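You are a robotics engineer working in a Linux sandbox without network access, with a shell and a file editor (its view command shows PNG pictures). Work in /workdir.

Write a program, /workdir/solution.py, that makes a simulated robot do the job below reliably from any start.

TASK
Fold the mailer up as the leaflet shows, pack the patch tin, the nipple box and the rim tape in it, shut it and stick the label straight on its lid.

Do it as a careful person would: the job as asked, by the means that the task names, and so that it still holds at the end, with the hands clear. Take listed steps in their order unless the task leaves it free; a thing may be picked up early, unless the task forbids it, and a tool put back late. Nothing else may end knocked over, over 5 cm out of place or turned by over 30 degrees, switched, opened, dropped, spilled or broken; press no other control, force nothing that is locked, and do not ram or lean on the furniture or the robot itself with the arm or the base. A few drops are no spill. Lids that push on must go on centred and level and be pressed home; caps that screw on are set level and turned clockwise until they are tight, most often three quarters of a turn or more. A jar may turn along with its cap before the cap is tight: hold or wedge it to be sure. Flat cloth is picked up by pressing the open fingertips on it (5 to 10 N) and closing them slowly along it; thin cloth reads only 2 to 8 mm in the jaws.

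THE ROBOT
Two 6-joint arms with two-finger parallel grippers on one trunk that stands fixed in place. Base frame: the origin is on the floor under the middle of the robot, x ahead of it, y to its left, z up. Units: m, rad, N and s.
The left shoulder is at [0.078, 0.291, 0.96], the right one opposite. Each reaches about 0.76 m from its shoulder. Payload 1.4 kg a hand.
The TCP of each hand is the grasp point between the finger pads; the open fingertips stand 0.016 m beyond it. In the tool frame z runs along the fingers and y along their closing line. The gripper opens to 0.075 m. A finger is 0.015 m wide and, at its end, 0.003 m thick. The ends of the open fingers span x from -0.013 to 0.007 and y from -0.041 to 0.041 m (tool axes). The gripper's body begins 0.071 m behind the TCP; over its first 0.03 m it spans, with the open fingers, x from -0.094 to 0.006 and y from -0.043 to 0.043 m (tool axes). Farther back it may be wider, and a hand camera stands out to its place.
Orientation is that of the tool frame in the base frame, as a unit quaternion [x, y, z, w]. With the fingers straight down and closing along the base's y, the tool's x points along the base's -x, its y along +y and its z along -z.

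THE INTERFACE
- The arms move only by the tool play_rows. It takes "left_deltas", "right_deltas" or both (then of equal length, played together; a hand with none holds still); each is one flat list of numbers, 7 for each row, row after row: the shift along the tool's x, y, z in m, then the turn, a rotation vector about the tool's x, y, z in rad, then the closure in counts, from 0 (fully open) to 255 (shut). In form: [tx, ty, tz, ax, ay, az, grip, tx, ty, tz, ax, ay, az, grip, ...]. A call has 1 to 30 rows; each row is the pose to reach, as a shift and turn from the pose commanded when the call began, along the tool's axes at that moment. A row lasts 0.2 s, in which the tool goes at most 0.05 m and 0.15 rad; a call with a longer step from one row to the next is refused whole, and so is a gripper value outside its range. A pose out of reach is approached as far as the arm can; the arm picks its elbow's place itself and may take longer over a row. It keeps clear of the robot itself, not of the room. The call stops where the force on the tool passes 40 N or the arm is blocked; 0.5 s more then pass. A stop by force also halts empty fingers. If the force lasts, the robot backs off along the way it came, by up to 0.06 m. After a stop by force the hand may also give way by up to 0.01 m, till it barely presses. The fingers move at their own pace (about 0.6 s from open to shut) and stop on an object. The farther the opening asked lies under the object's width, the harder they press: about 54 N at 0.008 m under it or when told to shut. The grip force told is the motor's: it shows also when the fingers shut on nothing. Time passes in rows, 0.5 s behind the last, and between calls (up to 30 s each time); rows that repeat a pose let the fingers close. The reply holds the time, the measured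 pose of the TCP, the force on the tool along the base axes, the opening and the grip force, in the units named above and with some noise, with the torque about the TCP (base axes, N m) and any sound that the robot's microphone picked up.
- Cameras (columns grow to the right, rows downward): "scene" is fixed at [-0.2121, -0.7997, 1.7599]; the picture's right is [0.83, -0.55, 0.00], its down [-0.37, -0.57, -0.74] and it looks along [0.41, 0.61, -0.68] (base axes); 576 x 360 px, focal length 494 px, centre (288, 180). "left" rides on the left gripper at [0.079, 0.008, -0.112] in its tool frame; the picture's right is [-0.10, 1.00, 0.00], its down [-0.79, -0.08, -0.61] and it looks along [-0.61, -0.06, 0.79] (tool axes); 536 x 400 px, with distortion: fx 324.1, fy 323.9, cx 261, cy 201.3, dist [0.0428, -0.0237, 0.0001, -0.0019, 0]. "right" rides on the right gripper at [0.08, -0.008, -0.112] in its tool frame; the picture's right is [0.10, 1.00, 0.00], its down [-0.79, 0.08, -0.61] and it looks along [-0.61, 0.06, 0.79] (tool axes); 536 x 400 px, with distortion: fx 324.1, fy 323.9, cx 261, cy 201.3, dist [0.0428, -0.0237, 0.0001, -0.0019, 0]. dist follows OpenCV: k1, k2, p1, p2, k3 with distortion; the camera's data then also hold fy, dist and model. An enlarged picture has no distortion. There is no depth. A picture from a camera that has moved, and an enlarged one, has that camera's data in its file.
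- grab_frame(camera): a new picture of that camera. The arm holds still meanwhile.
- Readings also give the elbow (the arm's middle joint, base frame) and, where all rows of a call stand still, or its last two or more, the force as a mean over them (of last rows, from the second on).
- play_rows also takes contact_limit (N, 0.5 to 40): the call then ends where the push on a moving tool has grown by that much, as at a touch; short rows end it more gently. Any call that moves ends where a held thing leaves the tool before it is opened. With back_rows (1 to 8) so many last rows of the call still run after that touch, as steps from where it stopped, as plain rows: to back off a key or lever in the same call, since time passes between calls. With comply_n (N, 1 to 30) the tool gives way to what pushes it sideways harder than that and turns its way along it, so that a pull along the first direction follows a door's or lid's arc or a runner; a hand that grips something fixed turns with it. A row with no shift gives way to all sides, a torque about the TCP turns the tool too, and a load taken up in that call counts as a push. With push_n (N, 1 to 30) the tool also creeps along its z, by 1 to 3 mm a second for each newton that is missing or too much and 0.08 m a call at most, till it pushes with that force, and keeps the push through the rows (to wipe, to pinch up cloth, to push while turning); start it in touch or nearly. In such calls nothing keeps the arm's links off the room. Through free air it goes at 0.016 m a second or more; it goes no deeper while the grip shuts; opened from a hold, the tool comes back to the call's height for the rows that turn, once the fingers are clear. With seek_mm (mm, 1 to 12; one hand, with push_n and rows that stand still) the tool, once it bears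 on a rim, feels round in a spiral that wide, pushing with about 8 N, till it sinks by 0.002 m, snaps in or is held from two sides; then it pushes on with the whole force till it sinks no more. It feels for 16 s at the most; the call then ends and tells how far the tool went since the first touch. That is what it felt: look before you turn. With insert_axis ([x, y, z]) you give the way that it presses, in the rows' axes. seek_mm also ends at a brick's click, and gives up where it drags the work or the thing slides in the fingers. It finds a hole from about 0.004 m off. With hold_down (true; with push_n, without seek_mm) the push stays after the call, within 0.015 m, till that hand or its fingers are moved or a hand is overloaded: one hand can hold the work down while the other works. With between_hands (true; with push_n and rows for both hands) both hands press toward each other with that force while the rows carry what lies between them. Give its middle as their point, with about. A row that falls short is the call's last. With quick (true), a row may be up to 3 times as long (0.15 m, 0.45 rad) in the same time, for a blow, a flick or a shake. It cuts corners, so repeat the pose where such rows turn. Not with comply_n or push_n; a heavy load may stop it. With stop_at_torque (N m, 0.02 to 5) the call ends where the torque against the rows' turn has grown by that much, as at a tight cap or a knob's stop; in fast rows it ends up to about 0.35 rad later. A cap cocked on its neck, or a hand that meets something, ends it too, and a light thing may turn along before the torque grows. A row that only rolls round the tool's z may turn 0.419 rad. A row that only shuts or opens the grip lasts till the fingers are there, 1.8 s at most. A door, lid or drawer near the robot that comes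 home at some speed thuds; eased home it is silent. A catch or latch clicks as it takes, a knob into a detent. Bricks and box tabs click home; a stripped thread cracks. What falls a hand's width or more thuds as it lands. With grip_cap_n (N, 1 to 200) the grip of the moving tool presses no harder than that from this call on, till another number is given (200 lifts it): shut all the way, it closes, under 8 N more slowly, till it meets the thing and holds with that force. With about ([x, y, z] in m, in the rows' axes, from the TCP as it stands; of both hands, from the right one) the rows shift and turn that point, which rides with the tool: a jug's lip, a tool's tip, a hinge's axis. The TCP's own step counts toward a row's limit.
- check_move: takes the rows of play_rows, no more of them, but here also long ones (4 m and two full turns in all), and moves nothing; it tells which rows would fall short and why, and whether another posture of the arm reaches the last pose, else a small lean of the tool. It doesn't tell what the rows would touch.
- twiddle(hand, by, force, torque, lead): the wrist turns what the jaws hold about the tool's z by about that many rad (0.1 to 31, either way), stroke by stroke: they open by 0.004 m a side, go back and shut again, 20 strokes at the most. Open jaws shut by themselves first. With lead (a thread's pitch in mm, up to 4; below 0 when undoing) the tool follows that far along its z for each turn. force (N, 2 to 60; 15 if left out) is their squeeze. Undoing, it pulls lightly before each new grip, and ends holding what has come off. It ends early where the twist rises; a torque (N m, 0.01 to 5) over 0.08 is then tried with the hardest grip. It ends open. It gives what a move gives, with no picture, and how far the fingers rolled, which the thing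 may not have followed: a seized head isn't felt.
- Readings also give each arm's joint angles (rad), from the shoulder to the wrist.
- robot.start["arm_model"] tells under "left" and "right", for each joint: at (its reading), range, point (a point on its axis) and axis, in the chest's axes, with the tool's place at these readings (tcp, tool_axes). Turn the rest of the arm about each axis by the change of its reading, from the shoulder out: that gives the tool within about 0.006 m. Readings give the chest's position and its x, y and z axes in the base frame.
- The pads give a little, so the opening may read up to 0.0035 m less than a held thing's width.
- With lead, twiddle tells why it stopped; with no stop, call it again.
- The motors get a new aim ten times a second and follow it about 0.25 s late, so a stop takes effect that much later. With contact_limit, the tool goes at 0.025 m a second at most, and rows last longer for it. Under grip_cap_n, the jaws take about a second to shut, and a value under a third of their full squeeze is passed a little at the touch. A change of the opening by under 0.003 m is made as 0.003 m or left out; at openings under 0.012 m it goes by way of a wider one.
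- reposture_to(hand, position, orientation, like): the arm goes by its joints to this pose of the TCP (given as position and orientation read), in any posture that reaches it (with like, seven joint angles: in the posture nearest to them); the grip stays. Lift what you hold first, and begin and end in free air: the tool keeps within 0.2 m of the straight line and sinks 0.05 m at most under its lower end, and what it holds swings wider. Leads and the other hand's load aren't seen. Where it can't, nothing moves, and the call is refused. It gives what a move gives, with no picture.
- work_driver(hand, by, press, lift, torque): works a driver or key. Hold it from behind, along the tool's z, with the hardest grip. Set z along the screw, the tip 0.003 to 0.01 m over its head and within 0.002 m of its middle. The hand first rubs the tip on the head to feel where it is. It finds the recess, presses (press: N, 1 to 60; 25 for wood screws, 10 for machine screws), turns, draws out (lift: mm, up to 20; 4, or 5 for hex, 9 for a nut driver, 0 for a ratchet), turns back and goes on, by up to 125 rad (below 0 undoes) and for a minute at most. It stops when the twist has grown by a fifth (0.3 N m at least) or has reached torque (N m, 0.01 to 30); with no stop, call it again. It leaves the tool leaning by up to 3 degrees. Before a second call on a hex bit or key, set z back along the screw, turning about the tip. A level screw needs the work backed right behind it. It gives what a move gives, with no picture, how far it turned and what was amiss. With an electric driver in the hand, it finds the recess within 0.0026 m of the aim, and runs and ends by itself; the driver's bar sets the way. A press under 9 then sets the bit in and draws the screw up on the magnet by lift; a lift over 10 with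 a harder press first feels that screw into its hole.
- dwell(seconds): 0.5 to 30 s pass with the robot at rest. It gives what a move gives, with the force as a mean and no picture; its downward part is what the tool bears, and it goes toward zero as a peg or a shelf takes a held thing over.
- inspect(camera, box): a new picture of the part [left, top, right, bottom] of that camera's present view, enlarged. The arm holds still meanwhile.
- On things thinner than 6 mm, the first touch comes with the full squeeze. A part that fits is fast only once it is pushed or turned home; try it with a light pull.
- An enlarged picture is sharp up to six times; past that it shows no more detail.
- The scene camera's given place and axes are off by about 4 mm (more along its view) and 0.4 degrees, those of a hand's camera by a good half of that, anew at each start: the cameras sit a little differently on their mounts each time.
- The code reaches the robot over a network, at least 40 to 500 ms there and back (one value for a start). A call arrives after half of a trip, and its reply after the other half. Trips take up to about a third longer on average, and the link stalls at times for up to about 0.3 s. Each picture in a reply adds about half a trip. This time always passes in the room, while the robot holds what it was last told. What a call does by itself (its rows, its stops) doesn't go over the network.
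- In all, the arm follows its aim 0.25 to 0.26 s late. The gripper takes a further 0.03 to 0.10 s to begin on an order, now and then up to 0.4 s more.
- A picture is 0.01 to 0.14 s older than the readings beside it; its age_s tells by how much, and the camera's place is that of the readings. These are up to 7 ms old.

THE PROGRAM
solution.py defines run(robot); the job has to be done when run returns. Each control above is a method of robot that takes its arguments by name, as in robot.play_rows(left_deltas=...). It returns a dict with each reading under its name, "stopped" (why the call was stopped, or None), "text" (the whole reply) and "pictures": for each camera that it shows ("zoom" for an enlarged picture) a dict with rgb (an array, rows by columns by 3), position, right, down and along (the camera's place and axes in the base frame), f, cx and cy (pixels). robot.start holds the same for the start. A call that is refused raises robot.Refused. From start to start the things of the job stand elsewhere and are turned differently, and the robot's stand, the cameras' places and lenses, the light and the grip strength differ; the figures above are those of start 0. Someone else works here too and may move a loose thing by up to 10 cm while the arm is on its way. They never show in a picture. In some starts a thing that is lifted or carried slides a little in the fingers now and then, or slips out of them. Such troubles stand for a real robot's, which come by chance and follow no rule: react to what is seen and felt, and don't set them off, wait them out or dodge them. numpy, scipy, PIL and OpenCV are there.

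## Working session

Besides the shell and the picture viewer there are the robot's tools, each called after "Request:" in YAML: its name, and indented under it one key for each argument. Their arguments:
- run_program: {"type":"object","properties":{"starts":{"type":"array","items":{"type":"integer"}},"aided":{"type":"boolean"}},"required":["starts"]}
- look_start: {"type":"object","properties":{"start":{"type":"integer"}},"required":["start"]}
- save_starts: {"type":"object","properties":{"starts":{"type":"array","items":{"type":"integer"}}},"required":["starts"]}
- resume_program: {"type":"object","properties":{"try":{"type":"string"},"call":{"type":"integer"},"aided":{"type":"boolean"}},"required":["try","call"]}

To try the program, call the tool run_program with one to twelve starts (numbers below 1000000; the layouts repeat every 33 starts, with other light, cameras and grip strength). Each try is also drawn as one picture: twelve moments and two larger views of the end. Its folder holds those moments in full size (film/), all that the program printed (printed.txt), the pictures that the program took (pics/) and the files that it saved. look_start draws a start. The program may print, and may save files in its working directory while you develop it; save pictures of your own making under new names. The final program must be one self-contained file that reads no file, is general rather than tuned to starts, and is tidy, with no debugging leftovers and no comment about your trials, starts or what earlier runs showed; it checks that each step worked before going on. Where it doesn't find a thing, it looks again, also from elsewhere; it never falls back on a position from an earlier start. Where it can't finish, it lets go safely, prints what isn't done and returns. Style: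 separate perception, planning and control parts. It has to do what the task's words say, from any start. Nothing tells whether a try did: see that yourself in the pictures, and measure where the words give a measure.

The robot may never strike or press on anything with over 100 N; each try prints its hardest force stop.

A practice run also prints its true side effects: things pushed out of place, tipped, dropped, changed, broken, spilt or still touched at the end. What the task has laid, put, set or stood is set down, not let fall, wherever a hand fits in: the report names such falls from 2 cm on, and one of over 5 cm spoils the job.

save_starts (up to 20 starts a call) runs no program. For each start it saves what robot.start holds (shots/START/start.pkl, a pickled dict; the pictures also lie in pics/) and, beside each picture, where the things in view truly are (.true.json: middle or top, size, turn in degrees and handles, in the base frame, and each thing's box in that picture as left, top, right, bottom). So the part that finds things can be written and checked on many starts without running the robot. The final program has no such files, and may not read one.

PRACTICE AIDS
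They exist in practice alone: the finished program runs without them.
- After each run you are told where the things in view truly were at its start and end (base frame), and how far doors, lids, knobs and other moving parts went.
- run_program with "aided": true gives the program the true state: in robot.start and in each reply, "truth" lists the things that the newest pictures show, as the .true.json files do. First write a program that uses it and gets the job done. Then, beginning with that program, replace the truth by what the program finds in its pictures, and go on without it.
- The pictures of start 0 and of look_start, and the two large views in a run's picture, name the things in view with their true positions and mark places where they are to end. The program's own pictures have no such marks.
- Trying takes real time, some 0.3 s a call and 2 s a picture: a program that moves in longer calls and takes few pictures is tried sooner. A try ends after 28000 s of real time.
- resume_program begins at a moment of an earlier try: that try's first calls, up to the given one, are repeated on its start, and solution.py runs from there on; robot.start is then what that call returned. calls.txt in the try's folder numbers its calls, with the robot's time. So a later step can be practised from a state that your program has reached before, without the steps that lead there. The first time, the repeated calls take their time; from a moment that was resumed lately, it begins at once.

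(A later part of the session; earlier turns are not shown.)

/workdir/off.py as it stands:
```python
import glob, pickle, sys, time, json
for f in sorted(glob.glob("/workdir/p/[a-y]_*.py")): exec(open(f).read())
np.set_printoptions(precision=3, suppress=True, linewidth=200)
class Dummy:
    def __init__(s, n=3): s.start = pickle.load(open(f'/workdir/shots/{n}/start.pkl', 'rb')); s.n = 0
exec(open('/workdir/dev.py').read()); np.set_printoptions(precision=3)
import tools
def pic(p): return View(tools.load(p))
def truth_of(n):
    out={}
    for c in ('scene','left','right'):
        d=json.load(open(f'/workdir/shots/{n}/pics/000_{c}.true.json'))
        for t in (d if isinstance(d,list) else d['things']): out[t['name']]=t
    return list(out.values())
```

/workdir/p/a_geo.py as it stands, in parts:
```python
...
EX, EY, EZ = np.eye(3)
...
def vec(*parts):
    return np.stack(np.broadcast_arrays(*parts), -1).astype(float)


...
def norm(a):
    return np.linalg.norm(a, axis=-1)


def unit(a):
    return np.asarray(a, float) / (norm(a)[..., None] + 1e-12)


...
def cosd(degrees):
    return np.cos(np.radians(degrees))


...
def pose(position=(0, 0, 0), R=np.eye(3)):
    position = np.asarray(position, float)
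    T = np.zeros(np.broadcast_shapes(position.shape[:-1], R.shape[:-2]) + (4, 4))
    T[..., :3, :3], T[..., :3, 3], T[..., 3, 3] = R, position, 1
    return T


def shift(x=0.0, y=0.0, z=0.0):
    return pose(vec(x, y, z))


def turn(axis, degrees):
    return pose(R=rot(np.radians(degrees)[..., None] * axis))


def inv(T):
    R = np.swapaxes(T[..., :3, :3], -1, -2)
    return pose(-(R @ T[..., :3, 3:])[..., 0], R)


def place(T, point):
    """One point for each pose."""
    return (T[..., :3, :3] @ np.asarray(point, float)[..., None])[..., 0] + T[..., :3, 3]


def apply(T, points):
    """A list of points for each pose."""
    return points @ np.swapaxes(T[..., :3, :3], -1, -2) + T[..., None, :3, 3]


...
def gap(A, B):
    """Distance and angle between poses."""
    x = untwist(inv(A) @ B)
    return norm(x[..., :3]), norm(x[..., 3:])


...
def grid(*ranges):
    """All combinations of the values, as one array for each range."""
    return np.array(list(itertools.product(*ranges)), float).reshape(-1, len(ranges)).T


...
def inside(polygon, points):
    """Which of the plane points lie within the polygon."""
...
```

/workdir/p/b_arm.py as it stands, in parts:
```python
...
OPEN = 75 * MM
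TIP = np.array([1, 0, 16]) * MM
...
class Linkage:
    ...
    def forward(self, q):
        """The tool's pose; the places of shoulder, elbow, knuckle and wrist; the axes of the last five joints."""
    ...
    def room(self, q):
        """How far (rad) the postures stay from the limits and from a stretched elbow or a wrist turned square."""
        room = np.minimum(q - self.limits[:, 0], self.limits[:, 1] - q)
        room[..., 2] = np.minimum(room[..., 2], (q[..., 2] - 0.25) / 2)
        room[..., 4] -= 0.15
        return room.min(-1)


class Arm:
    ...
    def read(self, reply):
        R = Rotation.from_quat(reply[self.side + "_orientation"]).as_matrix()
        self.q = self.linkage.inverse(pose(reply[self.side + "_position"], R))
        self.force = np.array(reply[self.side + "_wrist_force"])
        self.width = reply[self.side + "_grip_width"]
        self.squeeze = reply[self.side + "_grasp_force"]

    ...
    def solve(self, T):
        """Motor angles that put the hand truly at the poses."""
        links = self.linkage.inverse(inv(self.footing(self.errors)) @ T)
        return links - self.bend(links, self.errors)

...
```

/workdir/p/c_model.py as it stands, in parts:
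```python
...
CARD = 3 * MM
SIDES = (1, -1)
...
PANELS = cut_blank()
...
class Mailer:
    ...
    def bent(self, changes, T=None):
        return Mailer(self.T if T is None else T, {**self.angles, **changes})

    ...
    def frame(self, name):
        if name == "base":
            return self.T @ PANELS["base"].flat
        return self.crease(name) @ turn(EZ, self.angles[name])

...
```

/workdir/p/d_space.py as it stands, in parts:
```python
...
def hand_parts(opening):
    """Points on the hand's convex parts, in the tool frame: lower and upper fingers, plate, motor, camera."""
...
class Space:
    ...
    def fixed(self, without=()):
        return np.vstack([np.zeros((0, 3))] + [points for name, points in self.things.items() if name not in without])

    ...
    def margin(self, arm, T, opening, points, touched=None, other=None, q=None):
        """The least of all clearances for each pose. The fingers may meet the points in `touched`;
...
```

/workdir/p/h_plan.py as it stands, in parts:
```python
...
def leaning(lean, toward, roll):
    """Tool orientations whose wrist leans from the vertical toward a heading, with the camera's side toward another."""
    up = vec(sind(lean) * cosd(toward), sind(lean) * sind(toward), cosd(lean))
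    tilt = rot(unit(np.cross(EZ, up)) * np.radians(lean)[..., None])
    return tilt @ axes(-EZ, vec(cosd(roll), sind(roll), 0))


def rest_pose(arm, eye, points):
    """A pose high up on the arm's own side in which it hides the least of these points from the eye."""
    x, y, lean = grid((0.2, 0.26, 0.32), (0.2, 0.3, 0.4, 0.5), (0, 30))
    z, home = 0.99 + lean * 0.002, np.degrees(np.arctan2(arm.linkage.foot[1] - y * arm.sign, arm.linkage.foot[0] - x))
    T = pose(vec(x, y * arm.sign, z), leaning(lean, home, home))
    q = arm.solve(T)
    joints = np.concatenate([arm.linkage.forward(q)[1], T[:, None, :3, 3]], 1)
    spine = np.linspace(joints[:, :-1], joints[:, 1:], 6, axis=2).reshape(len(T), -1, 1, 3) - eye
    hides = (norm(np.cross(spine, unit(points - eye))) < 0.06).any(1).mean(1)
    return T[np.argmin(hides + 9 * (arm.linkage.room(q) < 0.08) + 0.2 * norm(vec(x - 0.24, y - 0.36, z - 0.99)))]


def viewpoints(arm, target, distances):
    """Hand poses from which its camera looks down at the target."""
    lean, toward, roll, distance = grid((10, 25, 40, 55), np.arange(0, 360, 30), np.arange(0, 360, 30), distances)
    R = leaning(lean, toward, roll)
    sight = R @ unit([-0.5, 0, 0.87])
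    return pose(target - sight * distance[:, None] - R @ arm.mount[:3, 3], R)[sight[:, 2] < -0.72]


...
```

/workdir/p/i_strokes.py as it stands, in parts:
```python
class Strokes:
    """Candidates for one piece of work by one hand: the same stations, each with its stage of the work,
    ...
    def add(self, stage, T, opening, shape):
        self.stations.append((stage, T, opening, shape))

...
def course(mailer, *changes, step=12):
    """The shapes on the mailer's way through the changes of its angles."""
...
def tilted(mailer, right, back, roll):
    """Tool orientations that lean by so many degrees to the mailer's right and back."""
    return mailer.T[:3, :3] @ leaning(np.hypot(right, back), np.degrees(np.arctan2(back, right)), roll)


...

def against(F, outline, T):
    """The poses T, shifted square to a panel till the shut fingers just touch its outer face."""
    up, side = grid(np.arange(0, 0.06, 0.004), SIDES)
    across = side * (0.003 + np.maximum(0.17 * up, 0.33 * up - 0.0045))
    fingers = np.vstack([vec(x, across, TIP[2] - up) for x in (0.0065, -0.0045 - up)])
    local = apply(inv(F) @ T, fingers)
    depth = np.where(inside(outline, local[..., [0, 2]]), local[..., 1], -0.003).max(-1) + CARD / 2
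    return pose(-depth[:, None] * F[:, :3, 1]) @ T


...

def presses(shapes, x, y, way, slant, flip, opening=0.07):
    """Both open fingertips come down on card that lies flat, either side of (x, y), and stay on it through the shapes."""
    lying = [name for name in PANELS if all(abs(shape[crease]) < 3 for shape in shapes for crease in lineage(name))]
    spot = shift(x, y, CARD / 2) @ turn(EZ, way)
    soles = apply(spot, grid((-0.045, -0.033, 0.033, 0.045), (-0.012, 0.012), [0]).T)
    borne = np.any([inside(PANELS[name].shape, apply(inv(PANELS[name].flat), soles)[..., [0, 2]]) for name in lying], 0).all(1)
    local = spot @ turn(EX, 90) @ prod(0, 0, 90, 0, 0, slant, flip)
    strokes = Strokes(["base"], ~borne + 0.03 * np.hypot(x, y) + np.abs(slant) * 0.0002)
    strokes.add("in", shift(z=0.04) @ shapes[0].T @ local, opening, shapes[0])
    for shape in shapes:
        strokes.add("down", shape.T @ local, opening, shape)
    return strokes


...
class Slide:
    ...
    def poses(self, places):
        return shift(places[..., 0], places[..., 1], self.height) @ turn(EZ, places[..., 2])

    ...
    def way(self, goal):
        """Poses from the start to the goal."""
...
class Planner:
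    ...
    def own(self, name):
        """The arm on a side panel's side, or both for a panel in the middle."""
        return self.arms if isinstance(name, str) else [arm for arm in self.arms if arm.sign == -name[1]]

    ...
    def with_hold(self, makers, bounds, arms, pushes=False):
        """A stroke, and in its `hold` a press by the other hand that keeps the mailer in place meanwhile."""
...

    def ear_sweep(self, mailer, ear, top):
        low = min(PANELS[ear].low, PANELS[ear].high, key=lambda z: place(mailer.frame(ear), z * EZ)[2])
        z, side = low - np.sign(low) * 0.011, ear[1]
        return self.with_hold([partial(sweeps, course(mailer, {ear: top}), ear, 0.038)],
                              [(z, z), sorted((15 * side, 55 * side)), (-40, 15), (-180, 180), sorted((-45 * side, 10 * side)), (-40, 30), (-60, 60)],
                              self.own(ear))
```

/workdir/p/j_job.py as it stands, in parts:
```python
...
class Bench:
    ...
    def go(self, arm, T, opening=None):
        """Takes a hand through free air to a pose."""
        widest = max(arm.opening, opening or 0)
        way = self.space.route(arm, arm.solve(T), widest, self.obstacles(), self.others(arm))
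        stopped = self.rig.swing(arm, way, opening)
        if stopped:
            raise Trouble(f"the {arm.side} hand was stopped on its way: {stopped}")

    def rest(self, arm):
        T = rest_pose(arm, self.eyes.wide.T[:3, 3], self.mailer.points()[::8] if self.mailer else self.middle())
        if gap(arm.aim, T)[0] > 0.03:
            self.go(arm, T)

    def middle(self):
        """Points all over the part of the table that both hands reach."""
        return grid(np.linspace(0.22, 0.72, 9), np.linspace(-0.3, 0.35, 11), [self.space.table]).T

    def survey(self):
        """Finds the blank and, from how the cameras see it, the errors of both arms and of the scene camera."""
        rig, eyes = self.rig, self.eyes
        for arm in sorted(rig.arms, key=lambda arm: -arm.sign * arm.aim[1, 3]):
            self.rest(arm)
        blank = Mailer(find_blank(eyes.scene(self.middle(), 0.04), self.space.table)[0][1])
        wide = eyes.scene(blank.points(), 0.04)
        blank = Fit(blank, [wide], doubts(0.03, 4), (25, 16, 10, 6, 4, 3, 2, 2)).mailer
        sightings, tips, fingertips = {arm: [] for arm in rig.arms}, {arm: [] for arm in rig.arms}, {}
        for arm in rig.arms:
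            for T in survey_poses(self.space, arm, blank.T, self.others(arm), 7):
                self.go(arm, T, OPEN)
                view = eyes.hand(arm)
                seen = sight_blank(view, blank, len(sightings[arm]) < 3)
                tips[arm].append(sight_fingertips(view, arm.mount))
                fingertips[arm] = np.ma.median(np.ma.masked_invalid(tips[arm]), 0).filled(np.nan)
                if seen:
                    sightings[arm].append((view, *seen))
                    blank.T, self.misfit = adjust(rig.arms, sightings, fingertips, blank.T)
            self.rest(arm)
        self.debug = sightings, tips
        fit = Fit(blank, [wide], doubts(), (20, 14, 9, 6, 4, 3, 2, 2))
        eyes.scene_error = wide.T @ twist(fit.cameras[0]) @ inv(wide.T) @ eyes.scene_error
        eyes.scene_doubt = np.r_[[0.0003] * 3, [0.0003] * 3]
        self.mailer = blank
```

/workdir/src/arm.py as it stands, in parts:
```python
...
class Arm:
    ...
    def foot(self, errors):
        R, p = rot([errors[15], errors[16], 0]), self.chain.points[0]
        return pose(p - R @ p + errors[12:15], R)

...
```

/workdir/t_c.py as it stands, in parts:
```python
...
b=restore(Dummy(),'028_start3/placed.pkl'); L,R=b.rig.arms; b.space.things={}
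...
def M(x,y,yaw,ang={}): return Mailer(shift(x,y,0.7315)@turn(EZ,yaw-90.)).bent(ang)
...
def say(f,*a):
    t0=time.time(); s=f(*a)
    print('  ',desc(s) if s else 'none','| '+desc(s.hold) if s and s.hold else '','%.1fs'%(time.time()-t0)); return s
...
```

View /workdir/v/a.png

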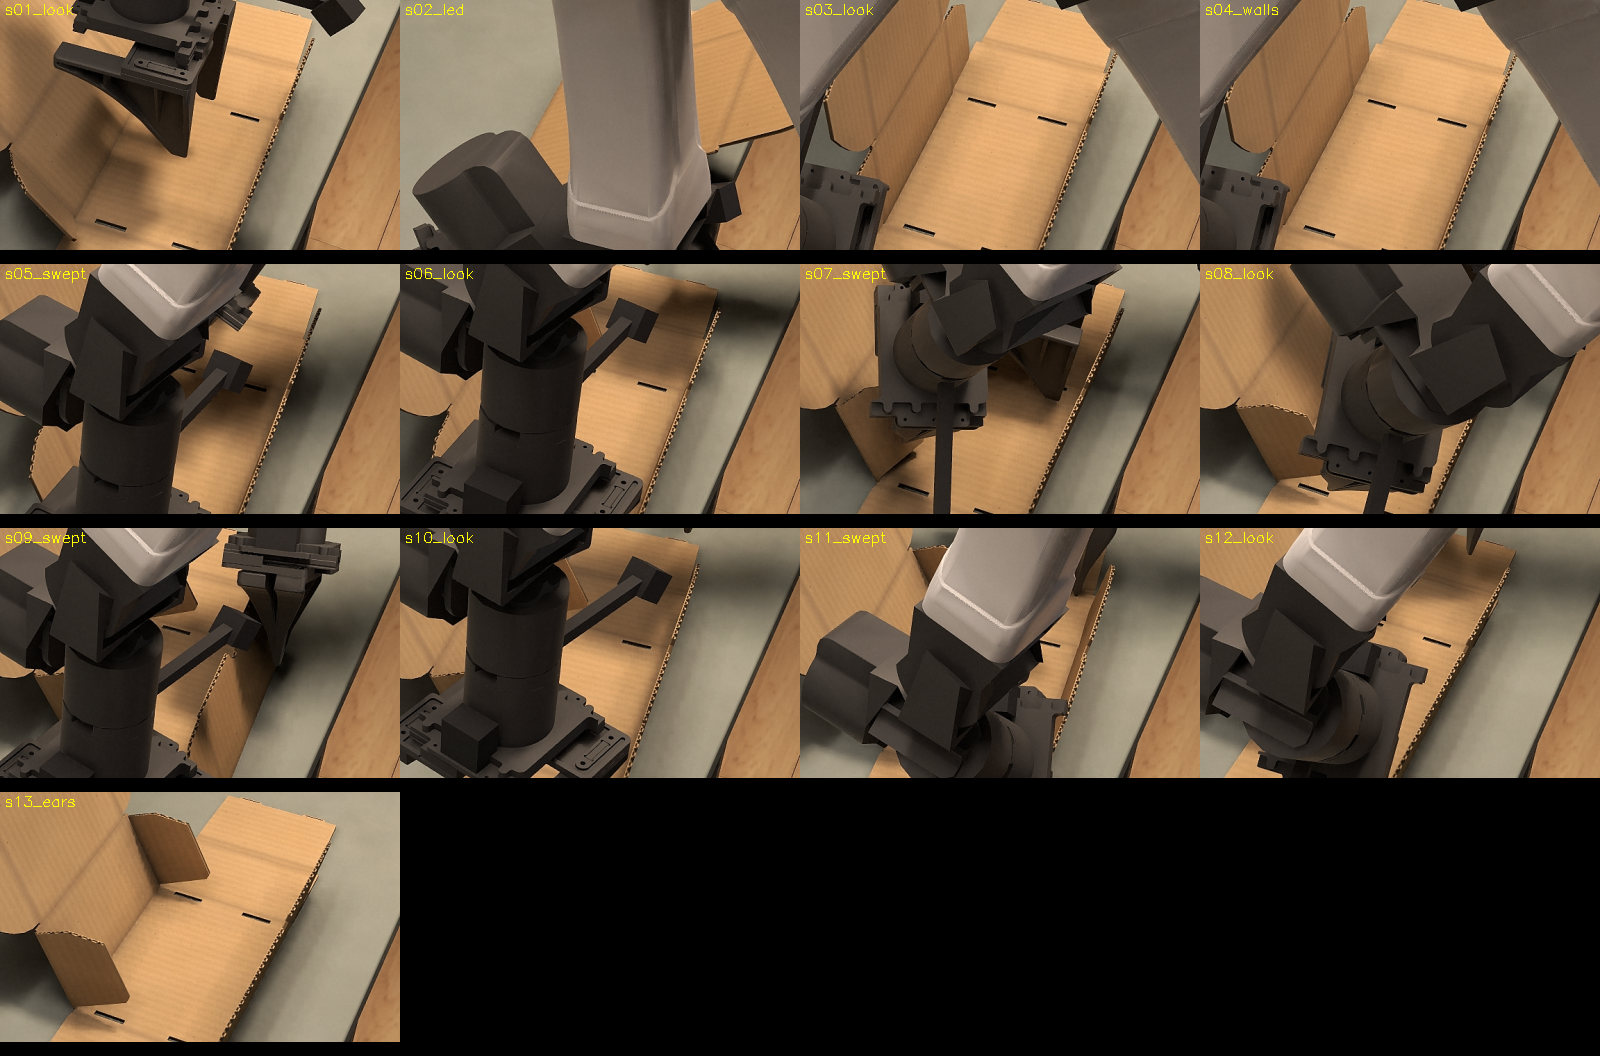

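```bash
cd /workdir && cat p/f_see.py; ls -la --time-style=full-iso runs/026_start*/printed.txt runs/026_start*/calls.txt; tail -n1 runs/026_start*/calls.txt | cut -c1-150; cat x/cal.py
```

```text
# ---------------------------------------------------------------- perception: pictures and the mailer's edges

class View:
    """A picture and its camera."""

    def __init__(self, picture):
        self.rgb = np.asarray(picture["rgb"])
        u, _, vt = np.linalg.svd(np.stack([picture["right"], picture["down"], picture["along"]], 1))
        self.T = pose(picture["position"], u @ vt)
        self.f = np.array([picture["f"], picture.get("fy", picture["f"])])
        self.centre = np.array([picture["cx"], picture["cy"]]) - 0.5
        self.dist = np.array(picture.get("dist", np.zeros(5)), float)
        self.size = np.array(self.rgb.shape[1::-1])
        self.tan = cv2.GaussianBlur(self.rgb[..., 0].astype(np.float32) - self.rgb[..., 2], (0, 0), 0.7)
        self.hidden = np.zeros(self.rgb.shape[:2], np.uint8)
        self.doubt = np.r_[[0.001] * 3, [0.003] * 3]

    def project(self, P, T=None):
        T = self.T if T is None else T
        Q = (P - T[:3, 3]) @ T[:3, :3]
        x, y = np.moveaxis(Q[..., :2] / np.maximum(Q[..., 2:], 1e-3), -1, 0)
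        k1, k2, p1, p2, k3 = self.dist
        r2 = np.minimum(x * x + y * y, 1.6)
        grow = 1 + r2 * (k1 + r2 * (k2 + r2 * k3))
        return vec(x * grow + 2 * p1 * x * y + p2 * (r2 + 2 * x * x), y * grow + p1 * (r2 + 2 * y * y) + 2 * p2 * x * y) * self.f + self.centre

    def rays(self, pixels):
        K = np.array([[self.f[0], 0, self.centre[0]], [0, self.f[1], self.centre[1]], [0, 0, 1]])
        flat = cv2.undistortPoints(np.reshape(pixels, (-1, 1, 2)).astype(float), K, self.dist)[:, 0]
        return (vec(*flat.T, 1) @ self.T[:3, :3].T).reshape(np.shape(pixels)[:-1] + (3,))

    def at_height(self, pixels, z):
        rays = self.rays(pixels)
        return self.T[:3, 3] + rays * (z - self.T[2, 3]) / rays[..., 2:]

    def hide(self, parts, spare=0.004):
        """Marks where convex things stand in the way."""
        for part in parts:
            depth = (part - self.T[:3, 3]) @ self.T[:3, 2]
            if (depth > 0.02).sum() > 2:
                hull = cv2.convexHull(np.clip(self.project(part[depth > 0.02]), -4000, 4000).astype(np.int32))
                cv2.fillConvexPoly(self.hidden, hull, 1)
                cv2.polylines(self.hidden, [hull], True, 1, int(np.clip(2 * spare * self.f[0] / depth.max(), 1, 60)))

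    def shows(self, pixels):
        return ((pixels > 2) & (pixels < self.size - 3)).all(-1) & (sample(self.hidden, pixels, cv2.INTER_NEAREST) == 0)


def sample(image, pixels, how=cv2.INTER_LINEAR):
    count = int(np.prod(pixels.shape[:-1]))
    rows = np.zeros((count // 1024 + 1, 1024, 2), np.float32)
    rows.reshape(-1, 2)[:count] = np.clip(pixels.reshape(-1, 2), -1e4, 1e4)
    values = cv2.remap(image, rows, None, how, borderMode=cv2.BORDER_REPLICATE)
    return values.reshape((-1,) + image.shape[2:])[:count].reshape(pixels.shape[:-1] + image.shape[2:])


def trace_rims():
    """Samples of all panels' rims: panel, point and outward way in its frame, and the crease there (-1: a cut)."""
    names, rims = list(PANELS), []
    for index, (name, panel) in enumerate(PANELS.items()):
        points, ways = rim_points(panel.shape, 0.005)
        outward = ways[:, ::-1] * [1, -1]
        if name == "base":
            for flip in grid(SIDES, SIDES).T:
                slot = rim_points(SLOT * flip, 0.005)
                points, outward = np.vstack([points, slot[0]]), np.vstack([outward, slot[1][:, ::-1] * [1, -1] * flip.prod()])
        points, outward, crease = panel.lift(points), panel.lift(outward), np.full(len(points), -1)
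        for other, neighbour in PANELS.items():
            if other == panel.parent or neighbour.parent == name:
                beyond = apply(inv(neighbour.flat) @ panel.flat, points + 0.5 * MM * outward)[:, [0, 2]]
                crease[inside(neighbour.shape, beyond)] = CREASES.index(name if other == panel.parent else other)
        rims.append((np.full(len(points), names.index(name)), points, outward, crease))
    return [np.concatenate(column) for column in zip(*rims)]


def lineage(name):
    return [name] + lineage(PANELS[name].parent) if name != "base" else []


RIM_PANEL, RIM_POINT, RIM_OUTWARD, RIM_CREASE = trace_rims()
TURNS_WITH = np.array([[crease in lineage(name) for crease in CREASES] for name in PANELS])


class Edges:
    """The mailer's edges as a camera at T should see them."""

    def __init__(self, mailer, view, T, panels=None):
        frames = np.array(list(mailer.frames().values()))
        eye = place(inv(frames), T[:3, 3])
        folded = np.r_[[abs(mailer[name]) > 25 for name in CREASES], True]
        keep = folded[RIM_CREASE]
        if panels is not None:
            keep &= np.isin(RIM_PANEL, panels)
        index = np.flatnonzero(keep)
        panel = RIM_PANEL[index]
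        local = RIM_POINT[index] + EY * np.sign(eye[panel, 1:2]) * CARD / 2
        P, outward = place(frames[panel], local), place(frames[panel], local + MM * RIM_OUTWARD[index])
        along = place(frames[panel], local + MM * np.cross(EY, RIM_OUTWARD[index]))
        pixels = view.project(P, T)
        way = unit(view.project(along, T) - pixels)
        normal = way[:, ::-1] * [1, -1]
        spread = dot(normal, view.project(outward, T) - pixels)
        scale = view.f[0] * MM / norm(P - T[:3, 3])
        seen = view.shows(pixels) & ((P - T[:3, 3]) @ T[:3, 2] > 0.03) & (np.abs(spread) > 0.06 * scale)
        for i, other in enumerate(PANELS.values()):
            rel = apply(inv(frames[i]), outward)
            ray = unit(eye[i] - rel)
            for face in SIDES:
                reach = (face * CARD / 2 - rel[:, 1]) / np.where(np.abs(ray[:, 1]) < 1e-6, 1e-6, ray[:, 1])
                test = np.flatnonzero(seen & (panel != i) & (reach > 0.3 * MM) & (reach < norm(eye[i] - rel)))
                seen[test] = ~inside(other.shape, (rel + reach[:, None] * ray)[test][:, [0, 2]])
        self.frames, self.panel, self.cut = frames, panel[seen], RIM_CREASE[index][seen] < 0
        self.P, self.pixels, self.normal, self.scale = P[seen], pixels[seen], (normal * np.sign(spread)[:, None])[seen], scale[seen]

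    def strengths(self, view, offsets):
        """How much the picture looks like the card's end at these pixel offsets across each edge."""
        def tan(step):
            return sample(view.tan, self.pixels[:, None] + (offsets + step)[..., None] * self.normal[:, None])

        within, beyond = tan(-1.0), tan(1.0)
        drop = (within - beyond) / (np.maximum(np.maximum(within, beyond), 0) + 25)
        strength = np.maximum(drop, -drop * np.where(self.cut, 0.3, 0.8)[:, None]) * np.clip((within - 8) / 12, 0, 1)
        return strength * view.shows(self.pixels[:, None] + offsets[..., None] * self.normal[:, None])

    def match(self, view, reach):
        """The likeliest true place of each edge within reach (px), and a weight for it."""
        offsets = np.linspace(-1, 1, 2 * int(np.clip(2 * reach.max(initial=1), 6, 40)) + 1) * (reach[:, None] + 1)
        strength = self.strengths(view, offsets)
        best = np.clip(np.argmax(strength * np.exp(-0.4 * (offsets / reach[:, None]) ** 2), 1), 1, offsets.shape[1] - 2)
        row = np.arange(len(best))
        a, b, c = (strength[row, best + k] for k in (-1, 0, 1))
        fine = np.clip(0.5 * (a - c) / (a - 2 * b + c - 1e-6), -1, 1) * (offsets[:, 1] - offsets[:, 0])
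        return offsets[row, best] + fine, np.clip((b - 0.05) / 0.15, 0, 1) * np.where(self.cut, 1, 0.3)

    def score(self, view, slack):
        """How well the picture bears these edges out; each that is missing counts against them."""
        offsets = np.linspace(-1, 1, 7) * np.maximum(1, slack / MM * self.scale)[:, None]
        strength = self.strengths(view, offsets) * (1 - 0.3 * np.linspace(-1, 1, 7) ** 2)
        return float(((np.minimum(strength.max(1, initial=0), 0.3) - 0.08) * np.where(self.cut, 1, 0.5)).sum())


def moved(mailer, x):
    """The mailer shifted by x[:2], turned by x[2] and folded further by the rest (all angles in rad)."""
    T = shift(*x[:2]) @ mailer.T @ turn(EZ, np.degrees(x[2]))
    return Mailer(T, {name: mailer[name] + np.degrees(change) for name, change in zip(CREASES, x[3:])})


class Fit:
    """Fits the mailer's pose and angles, and small errors of the cameras, to the edges in the views."""

    def __init__(self, guess, views, doubt, reaches=(6, 4, 3, 2, 1.5, 1.2, 1.2), cameras=None):
        count = 3 + len(CREASES)
        prior = 1 / np.concatenate([doubt] + [view.doubt for view in views]) ** 2
        x = np.zeros(len(prior))
        if cameras is not None:
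            x[count:] = cameras
        for reach in reaches:
            mailer = moved(guess, x[:count])
            J, miss, weight, soft, panel = (np.concatenate(part) for part in zip(*[
                self.rows(mailer, view, x, count + 6 * i, reach) for i, view in enumerate(views)]))
            step = np.zeros(len(x))
            for _ in range(3):
                trust = weight / (1 + ((miss - J @ step) / soft) ** 2) ** 2
                self.information = (J.T * trust) @ J
                step = np.linalg.solve(self.information + np.diag(prior), J.T @ (trust * miss) - prior * x)
            x += step
        self.mailer, self.cameras = moved(guess, x[:count]), x[count:].reshape(-1, 6)
        self.doubt = np.sqrt(np.diag(np.linalg.inv(self.information + np.diag(prior))))[:count]
        good = (weight > 0) & (np.abs(miss - J @ step) < 1.5 * soft)
        self.expected, self.found = (np.bincount(panel[which], minlength=len(PANELS)) for which in (slice(None), good))

    @staticmethod
    def rows(mailer, view, x, column, reach):
        T = view.T @ twist(x[column:column + 6])
        edges = Edges(mailer, view, T)
        P = edges.P
        miss, weight = edges.match(view, np.maximum(reach * edges.scale, 1.5))
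        pull = np.stack([dot(view.project(P + 1e-5 * way, T) - edges.pixels, edges.normal) for way in np.eye(3)], 1) / 1e-5
        J = np.zeros((len(P), len(x)))
        J[:, :2], J[:, 2] = pull[:, :2], np.cross(P - mailer.T[:3, 3], pull)[:, 2]
        levers = np.cross(edges.frames[1:, :3, 2], P[:, None] - edges.frames[1:, :3, 3])
        J[:, 3:3 + len(CREASES)] = dot(levers, pull[:, None]) * TURNS_WITH[edges.panel]
        J[:, column:column + 6] = -np.c_[pull @ T[:3, :3], np.cross(P - T[:3, 3], pull) @ T[:3, :3]]
        noise = np.hypot(0.5, 0.6 * edges.scale)
        return J, miss, weight / noise ** 2, np.maximum(0.6, 0.55 * reach * edges.scale), edges.panel


def doubts(shift_by=1e-6, turn_by=1e-4, fold_by=1e-4, folds=None):
    """Standard doubt of the mailer's place (m), heading and angles (degrees), in the order that Fit takes."""
    return np.r_[shift_by, shift_by, np.radians([turn_by] + [(folds or {}).get(name, fold_by) for name in CREASES])]


def sight_blank(view, blank, rough):
    """A camera's pose in the flat blank's frame and the root of that measurement's weight, or None."""
    view.doubt = np.r_[[0.02] * 3, [0.06] * 3]
    leads = grid((-0.05, 0, 0.05), (-0.05, 0, 0.05)).T if rough else [(0, 0)]
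    fits = [Fit(blank, [view], doubts(), (20, 14, 9, 6, 4, 2.5, 1.5, 1.2), np.r_[0, 0, 0, lead, 0]) for lead in leads]
    fit = max(fits, key=lambda fit: fit.found.sum())
    if fit.found.sum() < max(60, 0.5 * fit.expected.sum()):
        return None
    spread = 2 * np.linalg.inv(fit.information[-6:, -6:] + np.eye(6)) + np.diag([0.0003 ** 2] * 3 + [0.0012 ** 2] * 3)
    return inv(blank.T) @ view.T @ twist(fit.cameras[0]), np.linalg.cholesky(np.linalg.inv(spread)).T


# The corners of the open fingers that stand out most in a hand's own picture (tool frame).
TIP_CORNERS = np.array([[5.7, 38.75, 15.5], [5.7, -38.75, 15.5]]) * MM


def sight_fingertips(view, mount):
    """Pixels of the open fingertips; nan where one does not stand out from its background."""
    tips = []
    for guess in view.project(TIP_CORNERS, mount):
        pixels = guess + np.stack(np.meshgrid(np.arange(-22, 22, 0.25), np.arange(-22, 30, 0.25)), -1)
        light = cv2.GaussianBlur(sample(view.rgb.max(2).astype(np.float32), pixels), (0, 0), 2)
        dark, bright = np.percentile(light[-20:], 10), np.percentile(light[:100], 30)
        _, labels = cv2.connectedComponents((light < (dark + bright) / 2).astype(np.uint8))
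        finger = pixels[labels == np.bincount(labels[-1], labels[-1] > 0).argmax()]
        top = finger[finger[:, 1] < finger[:, 1].min() + 3]
        sharp = bright > 2 * dark + 15 and np.ptp(top[:, 0]) < 9 and top[:, 1].min() > guess[1] - 20
        tips.append([top[:, 0].mean(), top[:, 1].min()] if sharp else [np.nan, np.nan])
    return np.array(tips)


def find_blank(view, table):
    """Rough poses of the flat blank in a wide view, the likeliest first, each with its score."""
    cell, low = 0.006, np.array([-0.15, -0.75])
    points = vec(*np.meshgrid(low[0] + cell * np.arange(220), low[1] + cell * np.arange(250), indexing="ij"), table + CARD)
    pixels = view.project(points)
    r, g, b = np.moveaxis(sample(view.rgb, pixels).astype(np.float32) + 8, -1, 0)
    known = view.shows(pixels) & (np.maximum(r, g) > 70)
    warmth = (r - b) / r
    split = np.mean(np.percentile(warmth[known], (30, 93)))
    card = (np.clip((warmth - split) / 0.06, -1, 1) * known).astype(np.float32)
    cells = vec(*np.meshgrid(*[cell * np.arange(-57, 58)] * 2, indexing="ij"), 0)
    blank = np.any([inside(panel.shape, apply(inv(panel.flat), cells)[..., [0, 2]]) for panel in PANELS.values()], 0).astype(np.uint8)
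    ring = cv2.dilate(blank, np.ones((7, 7))) - blank
    pattern = (blank / blank.sum() - ring / ring.sum()).astype(np.float32)
    found = []
    for angle in np.arange(0, 360, 3.0):
        fit = cv2.matchTemplate(card, cv2.warpAffine(pattern, cv2.getRotationMatrix2D((57, 57), angle, 1), (115, 115)), cv2.TM_CCORR)
        _, score, _, (j, i) = cv2.minMaxLoc(fit)
        found.append((score, shift(*(low + cell * np.array([i + 57, j + 57])), table + CARD / 2) @ turn(EZ, angle)))
    return sorted(found, key=lambda pair: -pair[0])


def adjust(arms, sightings, fingertips, blank):
    """Fits the arms' errors and the blank's place to the sightings of the blank and of the fingertips."""
    n = len(ERROR_MEAN)

    def placed(x):
        return shift(*x[:2]) @ blank @ turn(EZ, np.degrees(x[2]))

    def misses(x):
        out = [x[-3:] / 0.05]
        for i, arm in enumerate(arms):
            errors = x[i * n:(i + 1) * n]
            out.append((errors - arm.usual_errors()) / ERROR_SPREAD)
            if sightings[arm]:
                views, seen, weights = zip(*sightings[arm])
                cameras = arm.camera(np.array([view.q for view in views]), errors)
                out.append((np.array(weights) @ untwist(inv(placed(x[-3:]) @ np.array(seen)) @ cameras)[..., None]).ravel())
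                tips = views[0].project(TIP_CORNERS, arm.mount @ twist(errors[6:12]))
                out.append(np.nan_to_num(tips - fingertips[arm]).ravel() / 0.6)
        return np.concatenate(out)

    x, left_over = settle(misses, np.r_[arms[0].errors, arms[1].errors, 0, 0, 0], 3.0)
    for i, arm in enumerate(arms):
        arm.errors = x[i * n:(i + 1) * n]
    return placed(x[-3:]), np.sqrt(np.mean(left_over ** 2))

-rw-r--r-- 1 agent agent 678 1970-01-01 00:00:00.000000000 +0000 runs/026_start15/calls.txt
-rw-r--r-- 1 agent agent 531 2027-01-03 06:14:43.857737603 +0000 runs/026_start15/printed.txt
-rw-r--r-- 1 agent agent 696 1970-01-01 00:00:00.000000000 +0000 runs/026_start2/calls.txt
-rw-r--r-- 1 agent agent 357 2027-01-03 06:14:47.500439701 +0000 runs/026_start2/printed.txt
-rw-r--r-- 1 agent agent 696 1970-01-01 00:00:00.000000000 +0000 runs/026_start28/calls.txt
-rw-r--r-- 1 agent agent 359 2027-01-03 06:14:46.826949638 +0000 runs/026_start28/printed.txt
-rw-r--r-- 1 agent agent 696 1970-01-01 00:00:00.000000000 +0000 runs/026_start3/calls.txt
-rw-r--r-- 1 agent agent 357 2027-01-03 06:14:50.271558701 +0000 runs/026_start3/printed.txt
==> runs/026_start15/calls.txt <==
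34 58.6 s play_rows

==> runs/026_start2/calls.txt <==
35 64.2 s inspect

==> runs/026_start28/calls.txt <==
35 60.6 s inspect

==> runs/026_start3/calls.txt <==
35 68.2 s inspect

def run(robot):
    robot = Spy(robot); b = Bench(robot); b.survey()
    sightings, tips = b.debug; b.debug = None
    pickle.dump(freeze((b, sightings, tips)), open("survey.dat", "wb"))
    print("est ", show(b.mailer), "misfit %.2f" % b.misfit, [len(s) for s in sightings.values()]); shot(b, "flat", w=0.42)
    for a in b.rig.arms: print(a.errors * 1e3, np.nanstd(tips[a], 0).ravel(), np.isnan(tips[a]).sum() // 2)
    save(b, "cal")
```

```bash
cd /workdir && python3 - <<'E'
import re
s=open('p/i_strokes.py').read()
a=s.index('def against('); e=s.index('def presses(')
s=s[:a]+'''def against(F, outline, T, opening=0.0):
    """The poses T, shifted square to a panel till a finger just touches its outer face;
    also the fingers' points in the panel's frame, with a height of -1 where they are beside it."""
    up, side, share = grid(np.arange(0, 0.06, 0.004), SIDES, (0, 0.5, 1))
    across = side * (opening / 2 + 0.003 + np.maximum(0.17 * up, 0.33 * up - 0.0045))
    local = apply(inv(F) @ T, vec(0.0065 - share * (0.011 + up), across, TIP[2] - up))
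    local[..., 1] = np.where(inside(outline, local[..., [0, 2]]), local[..., 1], -1)
    depth = np.maximum(local[..., 1].max(-1), -0.003) + CARD / 2
    return pose(-depth[:, None] * F[..., :3, 1]) @ T, local - (depth[:, None, None] - CARD / 2) * EY


def sweeps(shapes, name, reach, z, *leans, foot=None):
    """The shut fingers go behind a panel and push on its outer face through the shapes. The leans are the tool's
    (to the right, to the back, roll) at first, and their change on the way. Where it leans over the panel,
    the fingers bear on the free edge. Where the panel's wall could give way, they bear near that wall's `foot`."""
    first, change, length = np.array(leans[:3]), np.array(leans[3:]), PANELS[name].length
    strokes = Strokes([name], norm(change.T) * 0.00003 + (name == "front") * (np.abs(z) < 0.026))
    for share, shape in zip(np.linspace(0, 1, len(shapes)), shapes):
        F, R = shape.frame(name), tilted(shape, *(first + share * change))
        back = -R[..., 2] @ F[:3, :3]
        ahead = np.degrees(np.arctan2(back[:, 1], back[:, 0])).clip(0) * (foot is None)
        strokes.cost = strokes.cost + 0.00003 * ahead + (ahead > 70)
        F = F @ shift(length) @ turn(EZ, ahead) @ shift(-length)
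        T, fingers = against(F, PANELS[name].shape, pose(place(F, vec(reach, 0, z)) - R @ TIP, R))
        if foot is not None:
            height = np.abs(fingers[..., 2] - foot)
            lever = np.where(fingers[..., 1] > -0.002 - 0.1 * height, height / fingers[..., 0].clip(0.005), 0).max(1)
            strokes.cost = strokes.cost + 0.02 * (lever * abs(cosd(shape[name])) - 0.6).clip(0)
        if not share:
            under = pose(-0.007 * F[:, :3, 1]) @ T
            strokes.add("in", pose((length - reach + 0.012) * F[:, :3, 0]) @ under, 0.0, shape)
            strokes.add("under", under, 0.0, shape)
        strokes.add("there", T, 0.0, shape)
    return strokes


'''+s[e:]
a=s.index('    def ear_sweep(')
s=s[:a]+'''    def ear_sweep(self, mailer, ear, top):
        low = min(PANELS[ear].low, PANELS[ear].high, key=lambda z: place(mailer.frame(ear), z * EZ)[2])
        z, side = low - np.sign(low) * 0.011, ear[1]
        return self.with_hold([partial(sweeps, course(mailer, {ear: top}), ear, 0.038, foot=low + np.sign(low) * 0.0035)],
                              [(z, z), sorted((0, 50 * side)), (-45, 30), (-180, 180), sorted((-45 * side, 20 * side)), (-50, 30), (-90, 90)],
                              self.own(ear))
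'''
open('p/i_strokes.py','w').write(s)

s=open('p/h_plan.py').read()
a=s.index('def rest_pose('); e=s.index('def viewpoints(')
s=s[:a]+'''def hiding(arm, T, eye, points):
    """The share of the points that the arm hides from the eye, for each of its poses."""
    joints = np.concatenate([arm.linkage.forward(arm.solve(T))[1], place(T, [[[0, 0, -0.03]], [[0.06, 0, -0.12]]]).swapaxes(0, 1)], 1)
    spine = np.linspace(joints[:, :-1], joints[:, 1:], 6, axis=2).reshape(len(T), -1, 1, 3) - eye
    return (norm(np.cross(spine, unit(points - eye))) < 0.06).any(1).mean(1)


def rest_pose(arm, eye, points):
    """A pose high up on the arm's own side in which it hides the least of these points from the eye."""
    x, y, lean = grid((0.2, 0.26, 0.32), (0.2, 0.3, 0.4, 0.5), (0, 30))
    z, home = 0.99 + lean * 0.002, np.degrees(np.arctan2(arm.linkage.foot[1] - y * arm.sign, arm.linkage.foot[0] - x))
    T = pose(vec(x, y * arm.sign, z), leaning(lean, home, home))
    return T[np.argmin(hiding(arm, T, eye, points) + 9 * (arm.linkage.room(arm.solve(T)) < 0.08) + 0.2 * norm(vec(x - 0.24, y - 0.36, z - 0.99)))]


def watch_pose(space, arm, eye, mailer):
    """A pose at the mailer's side from which the hand sees it, out of the way of the other hand and of the eye."""
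    points = mailer.points()
    T = viewpoints(arm, place(mailer.T, [0, 0.03, 0.05]), (0.32, 0.38))
    hand = apply(inv(mailer.T) @ T, np.vstack(hand_parts(OPEN)))
    T = T[((-arm.sign * hand[..., 0]).min(1) > 0.11) & (hand[..., 2].min(1) > 0.14) & (hand[..., 1].max(1) < 0.15)]
    T = T[space.margin(arm, T, OPEN, np.vstack([space.fixed(), points[::4]])) > 0.025]
    if not len(T):
        return rest_pose(arm, eye, points[::8])
    q, camera = arm.solve(T), place(inv(mailer.T) @ T, arm.mount[:3, 3])
    cost = 3 * hiding(arm, T, eye, points[::16]) + 0.1 * norm(q[:, 4:]) + norm(camera - [-0.24 * arm.sign, -0.1, 0.3])
    return T[np.argmin(cost)]


'''+s[e:]
open('p/h_plan.py','w').write(s)

s=open('p/j_job.py').read()
s=s.replace('''        T = rest_pose(arm, self.eyes.wide.T[:3, 3], self.mailer.points()[::8] if self.mailer else self.middle())
        if gap(arm.aim, T)[0] > 0.03:
            self.go(arm, T)
''','''        """Takes a hand out of the way; once the mailer is known, to where the hand sees it."""
        eye = self.eyes.wide.T[:3, 3]
        T = watch_pose(self.space, arm, eye, self.mailer) if self.mailer else rest_pose(arm, eye, self.middle())
        distance, angle = gap(arm.aim, T)
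        if distance > 0.03 or angle > 0.1:
            self.go(arm, T)
''')
s=s.replace("        self.mailer = blank\n","        self.mailer, self.space.front = blank, blank.points()[:, 0].min()\n")
open('p/j_job.py','w').write(s)
E
cat > t_d.py <<'E'
exec(open('/workdir/t_c.py').read())
m=M(0.341,0.023,3.6,{"front":82,"back":79})
for a in (L,R):
    t0=time.time(); T=watch_pose(b.space,a,b.eyes.wide.T[:3,3],m); print(a.side,T[:3,3],T[:3,2],a.solve(T),place(inv(m.T)@T,a.mount[:3,3]),hiding(a,T[None],b.eyes.wide.T[:3,3],m.points()[::16]),time.time()-t0)
for ear in itertools.product(("back ear","front ear"),SIDES):
    s=say(PL.ear_sweep,m,ear,140)
    if s: print('     cost',s.strokes.cost[s.index]); m=m.bent({ear:78})
E
python3 t_d.py
```

```text
left [0.2  0.2  1.05] [ 0.407 -0.291 -0.866] [-0.56  -0.632  1.762  1.473  0.088 -0.01 ] [-0.271 -0.222  0.376] [0.] 0.012687921524047852
right [ 0.26 -0.4   0.99] [ 0.  0. -1.] [-0.48  -0.014  1.562  1.564  0.014  0.015] [ 0.383 -0.18   0.371] [0.] 0.010515451431274414
   right beR [0.017, 49, -26, -118, -22, 5, -42] room 14 | left base [-0.172, -0.0, 61, 0.254, 0.332] room 23 0.8s
     cost 0.0020401712851156623
   left beL [-0.017, -50, -7, -89, 15, -15, 71] room 16 | right base [0.078, -0.03, 0.0, 7, 0.396] room 16 0.8s
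     cost 0.0024496643899163508
   right feR [-0.017, 42, -14, -125, 19, -9, 30] room 13 | left base [-0.022, -0.029, 180, -11, -0.037] room 16 0.7s
     cost 0.0023200916869529024
   left feL [0.017, -33, 19, 13, -5, -27, -49] room 12 | right base [0.13, -0.009, 102, -1, -0.72] room 20 0.8s
     cost 0.004950990029367145
```

```bash
cd /workdir && cat > t_d.py <<'E'
exec(open('/workdir/t_c.py').read())
m=M(0.341,0.023,3.6,{"front":82,"back":79}); space=b.space
for arm in (L,R):
    T = viewpoints(arm, place(m.T, [0, 0.03, 0.05]), (0.24,0.28,0.32, 0.38)); print(len(T))
    hand = apply(inv(m.T) @ T, np.vstack(hand_parts(OPEN)))
    k=((-arm.sign * hand[..., 0]).min(1) > 0.10) & (hand[..., 2].min(1) > 0.12) & (hand[..., 1].max(1) < 0.15); T=T[k]; print(len(T))
    q=arm.solve(T); r=arm.linkage.room(q); mg=space.margin(arm, T, OPEN, m.points()[::4]); print((r>0.1).sum(), (mg>0.012).sum(),(mg>0.025).sum())
    for i in np.argsort(-mg)[:6]: print(mg[i],T[i,:3,3],q[i],place(inv(m.T)@T[i],arm.mount[:3,3]))
print(L.linkage.limits)
E
python3 t_d.py
```

```text
1296
1
0 0 0
-0.10889930238272098 [0.361 0.164 0.98 ] [-0.014 -0.337  2.346  0.461  0.831 -2.967] [-0.2    0.037  0.373]
1296
0
0 0 0
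[[-3.019  2.583]
 [-1.536  2.059]
 [-0.205  2.814]
 [-1.296  1.776]
 [-1.536  1.536]
 [-2.059  2.059]]
```

```bash
cd /workdir && python3 - <<'E'
s=open('p/h_plan.py').read()
a=s.index('def watch_pose('); e=s.index('def viewpoints(')
s=s[:a]+'''def watch_pose(space, arm, eye, mailer):
    """A pose at the mailer's side from which the hand sees it, out of the way of the other hand and of the eye."""
    x, y, z, lean, roll = grid((0.17, 0.21, 0.25), (-0.16, -0.11, -0.06, 0), (0.17, 0.21, 0.25), (10, 25, 40), (-20, 0, 20))
    away = np.degrees(np.arctan2(y - 0.03, -arm.sign * x))
    T = mailer.T @ pose(vec(-arm.sign * x, y, z), leaning(lean, away, away + roll))
    points = mailer.points()[::4]
    sight = place(inv(T), place(mailer.T, [0, 0.03, 0.05])) - arm.mount[:3, 3]
    tight = np.maximum(0.025 - space.margin(arm, T, OPEN, np.vstack([space.fixed(), points])), 0)
    cost = 3 * hiding(arm, T, eye, points[::4]) + norm(unit(sight) - unit([-0.45, 0, 0.89])) + norm(sight) + np.abs(y + 0.07) + 100 * tight
    return T[np.argmin(cost)]


'''+s[e:]
open('p/h_plan.py','w').write(s)
E
cat > t_d.py <<'E'
exec(open('/workdir/t_c.py').read())
for m in (M(0.341,0.023,3.6,{"front":82,"back":79}),M(0.42,0.1,-10),M(0.32,0.,10)):
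  for a in (L,R):
    t0=time.time(); T=watch_pose(b.space,a,b.eyes.wide.T[:3,3],m); print(a.side,T[:3,3],T[:3,2],a.solve(T),place(inv(m.T)@T,a.mount[:3,3]),hiding(a,T[None],b.eyes.wide.T[:3,3],m.points()[::16]),b.space.margin(a,T,OPEN,m.points()),'%.2f'%(time.time()-t0))
E
python3 t_d.py
```

```text
left [0.171 0.183 0.982] [ 0.332 -0.261 -0.906] [-0.796 -0.677  2.035  1.334  0.008 -0.18 ] [-0.256 -0.244  0.318] [0.] 0.04125205670611544 0.08
right [ 0.292 -0.15   0.902] [ 0.264  0.586 -0.766] [ 0.389 -0.31   2.24   0.615 -0.457 -0.587] [ 0.291 -0.116  0.205] [0.] 0.06891144293803478 0.04
left [0.39  0.278 0.982] [ 0.053 -0.165 -0.985] [-0.073  0.238  1.302  1.521  0.224  1.121] [-0.26  -0.099  0.347] [0.184] 0.030542488070136018 0.04
right [ 0.331 -0.057  0.902] [ 0.395  0.507 -0.766] [ 0.69  -0.028  2.034  0.393 -0.139 -0.126] [ 0.291 -0.116  0.205] [0.] 0.08232853856869923 0.04
left [0.182 0.148 0.982] [ 0.321 -0.275 -0.906] [-0.879 -0.539  1.98   1.252 -0.009 -0.219] [-0.267 -0.181  0.318] [0.01] 0.04125205670611544 0.04
right [ 0.29  -0.178  0.901] [ 0.198  0.612 -0.766] [ 0.243 -0.293  2.211  0.762 -0.577 -0.853] [ 0.291 -0.116  0.205] [0.] 0.07234660004919298 0.04
```

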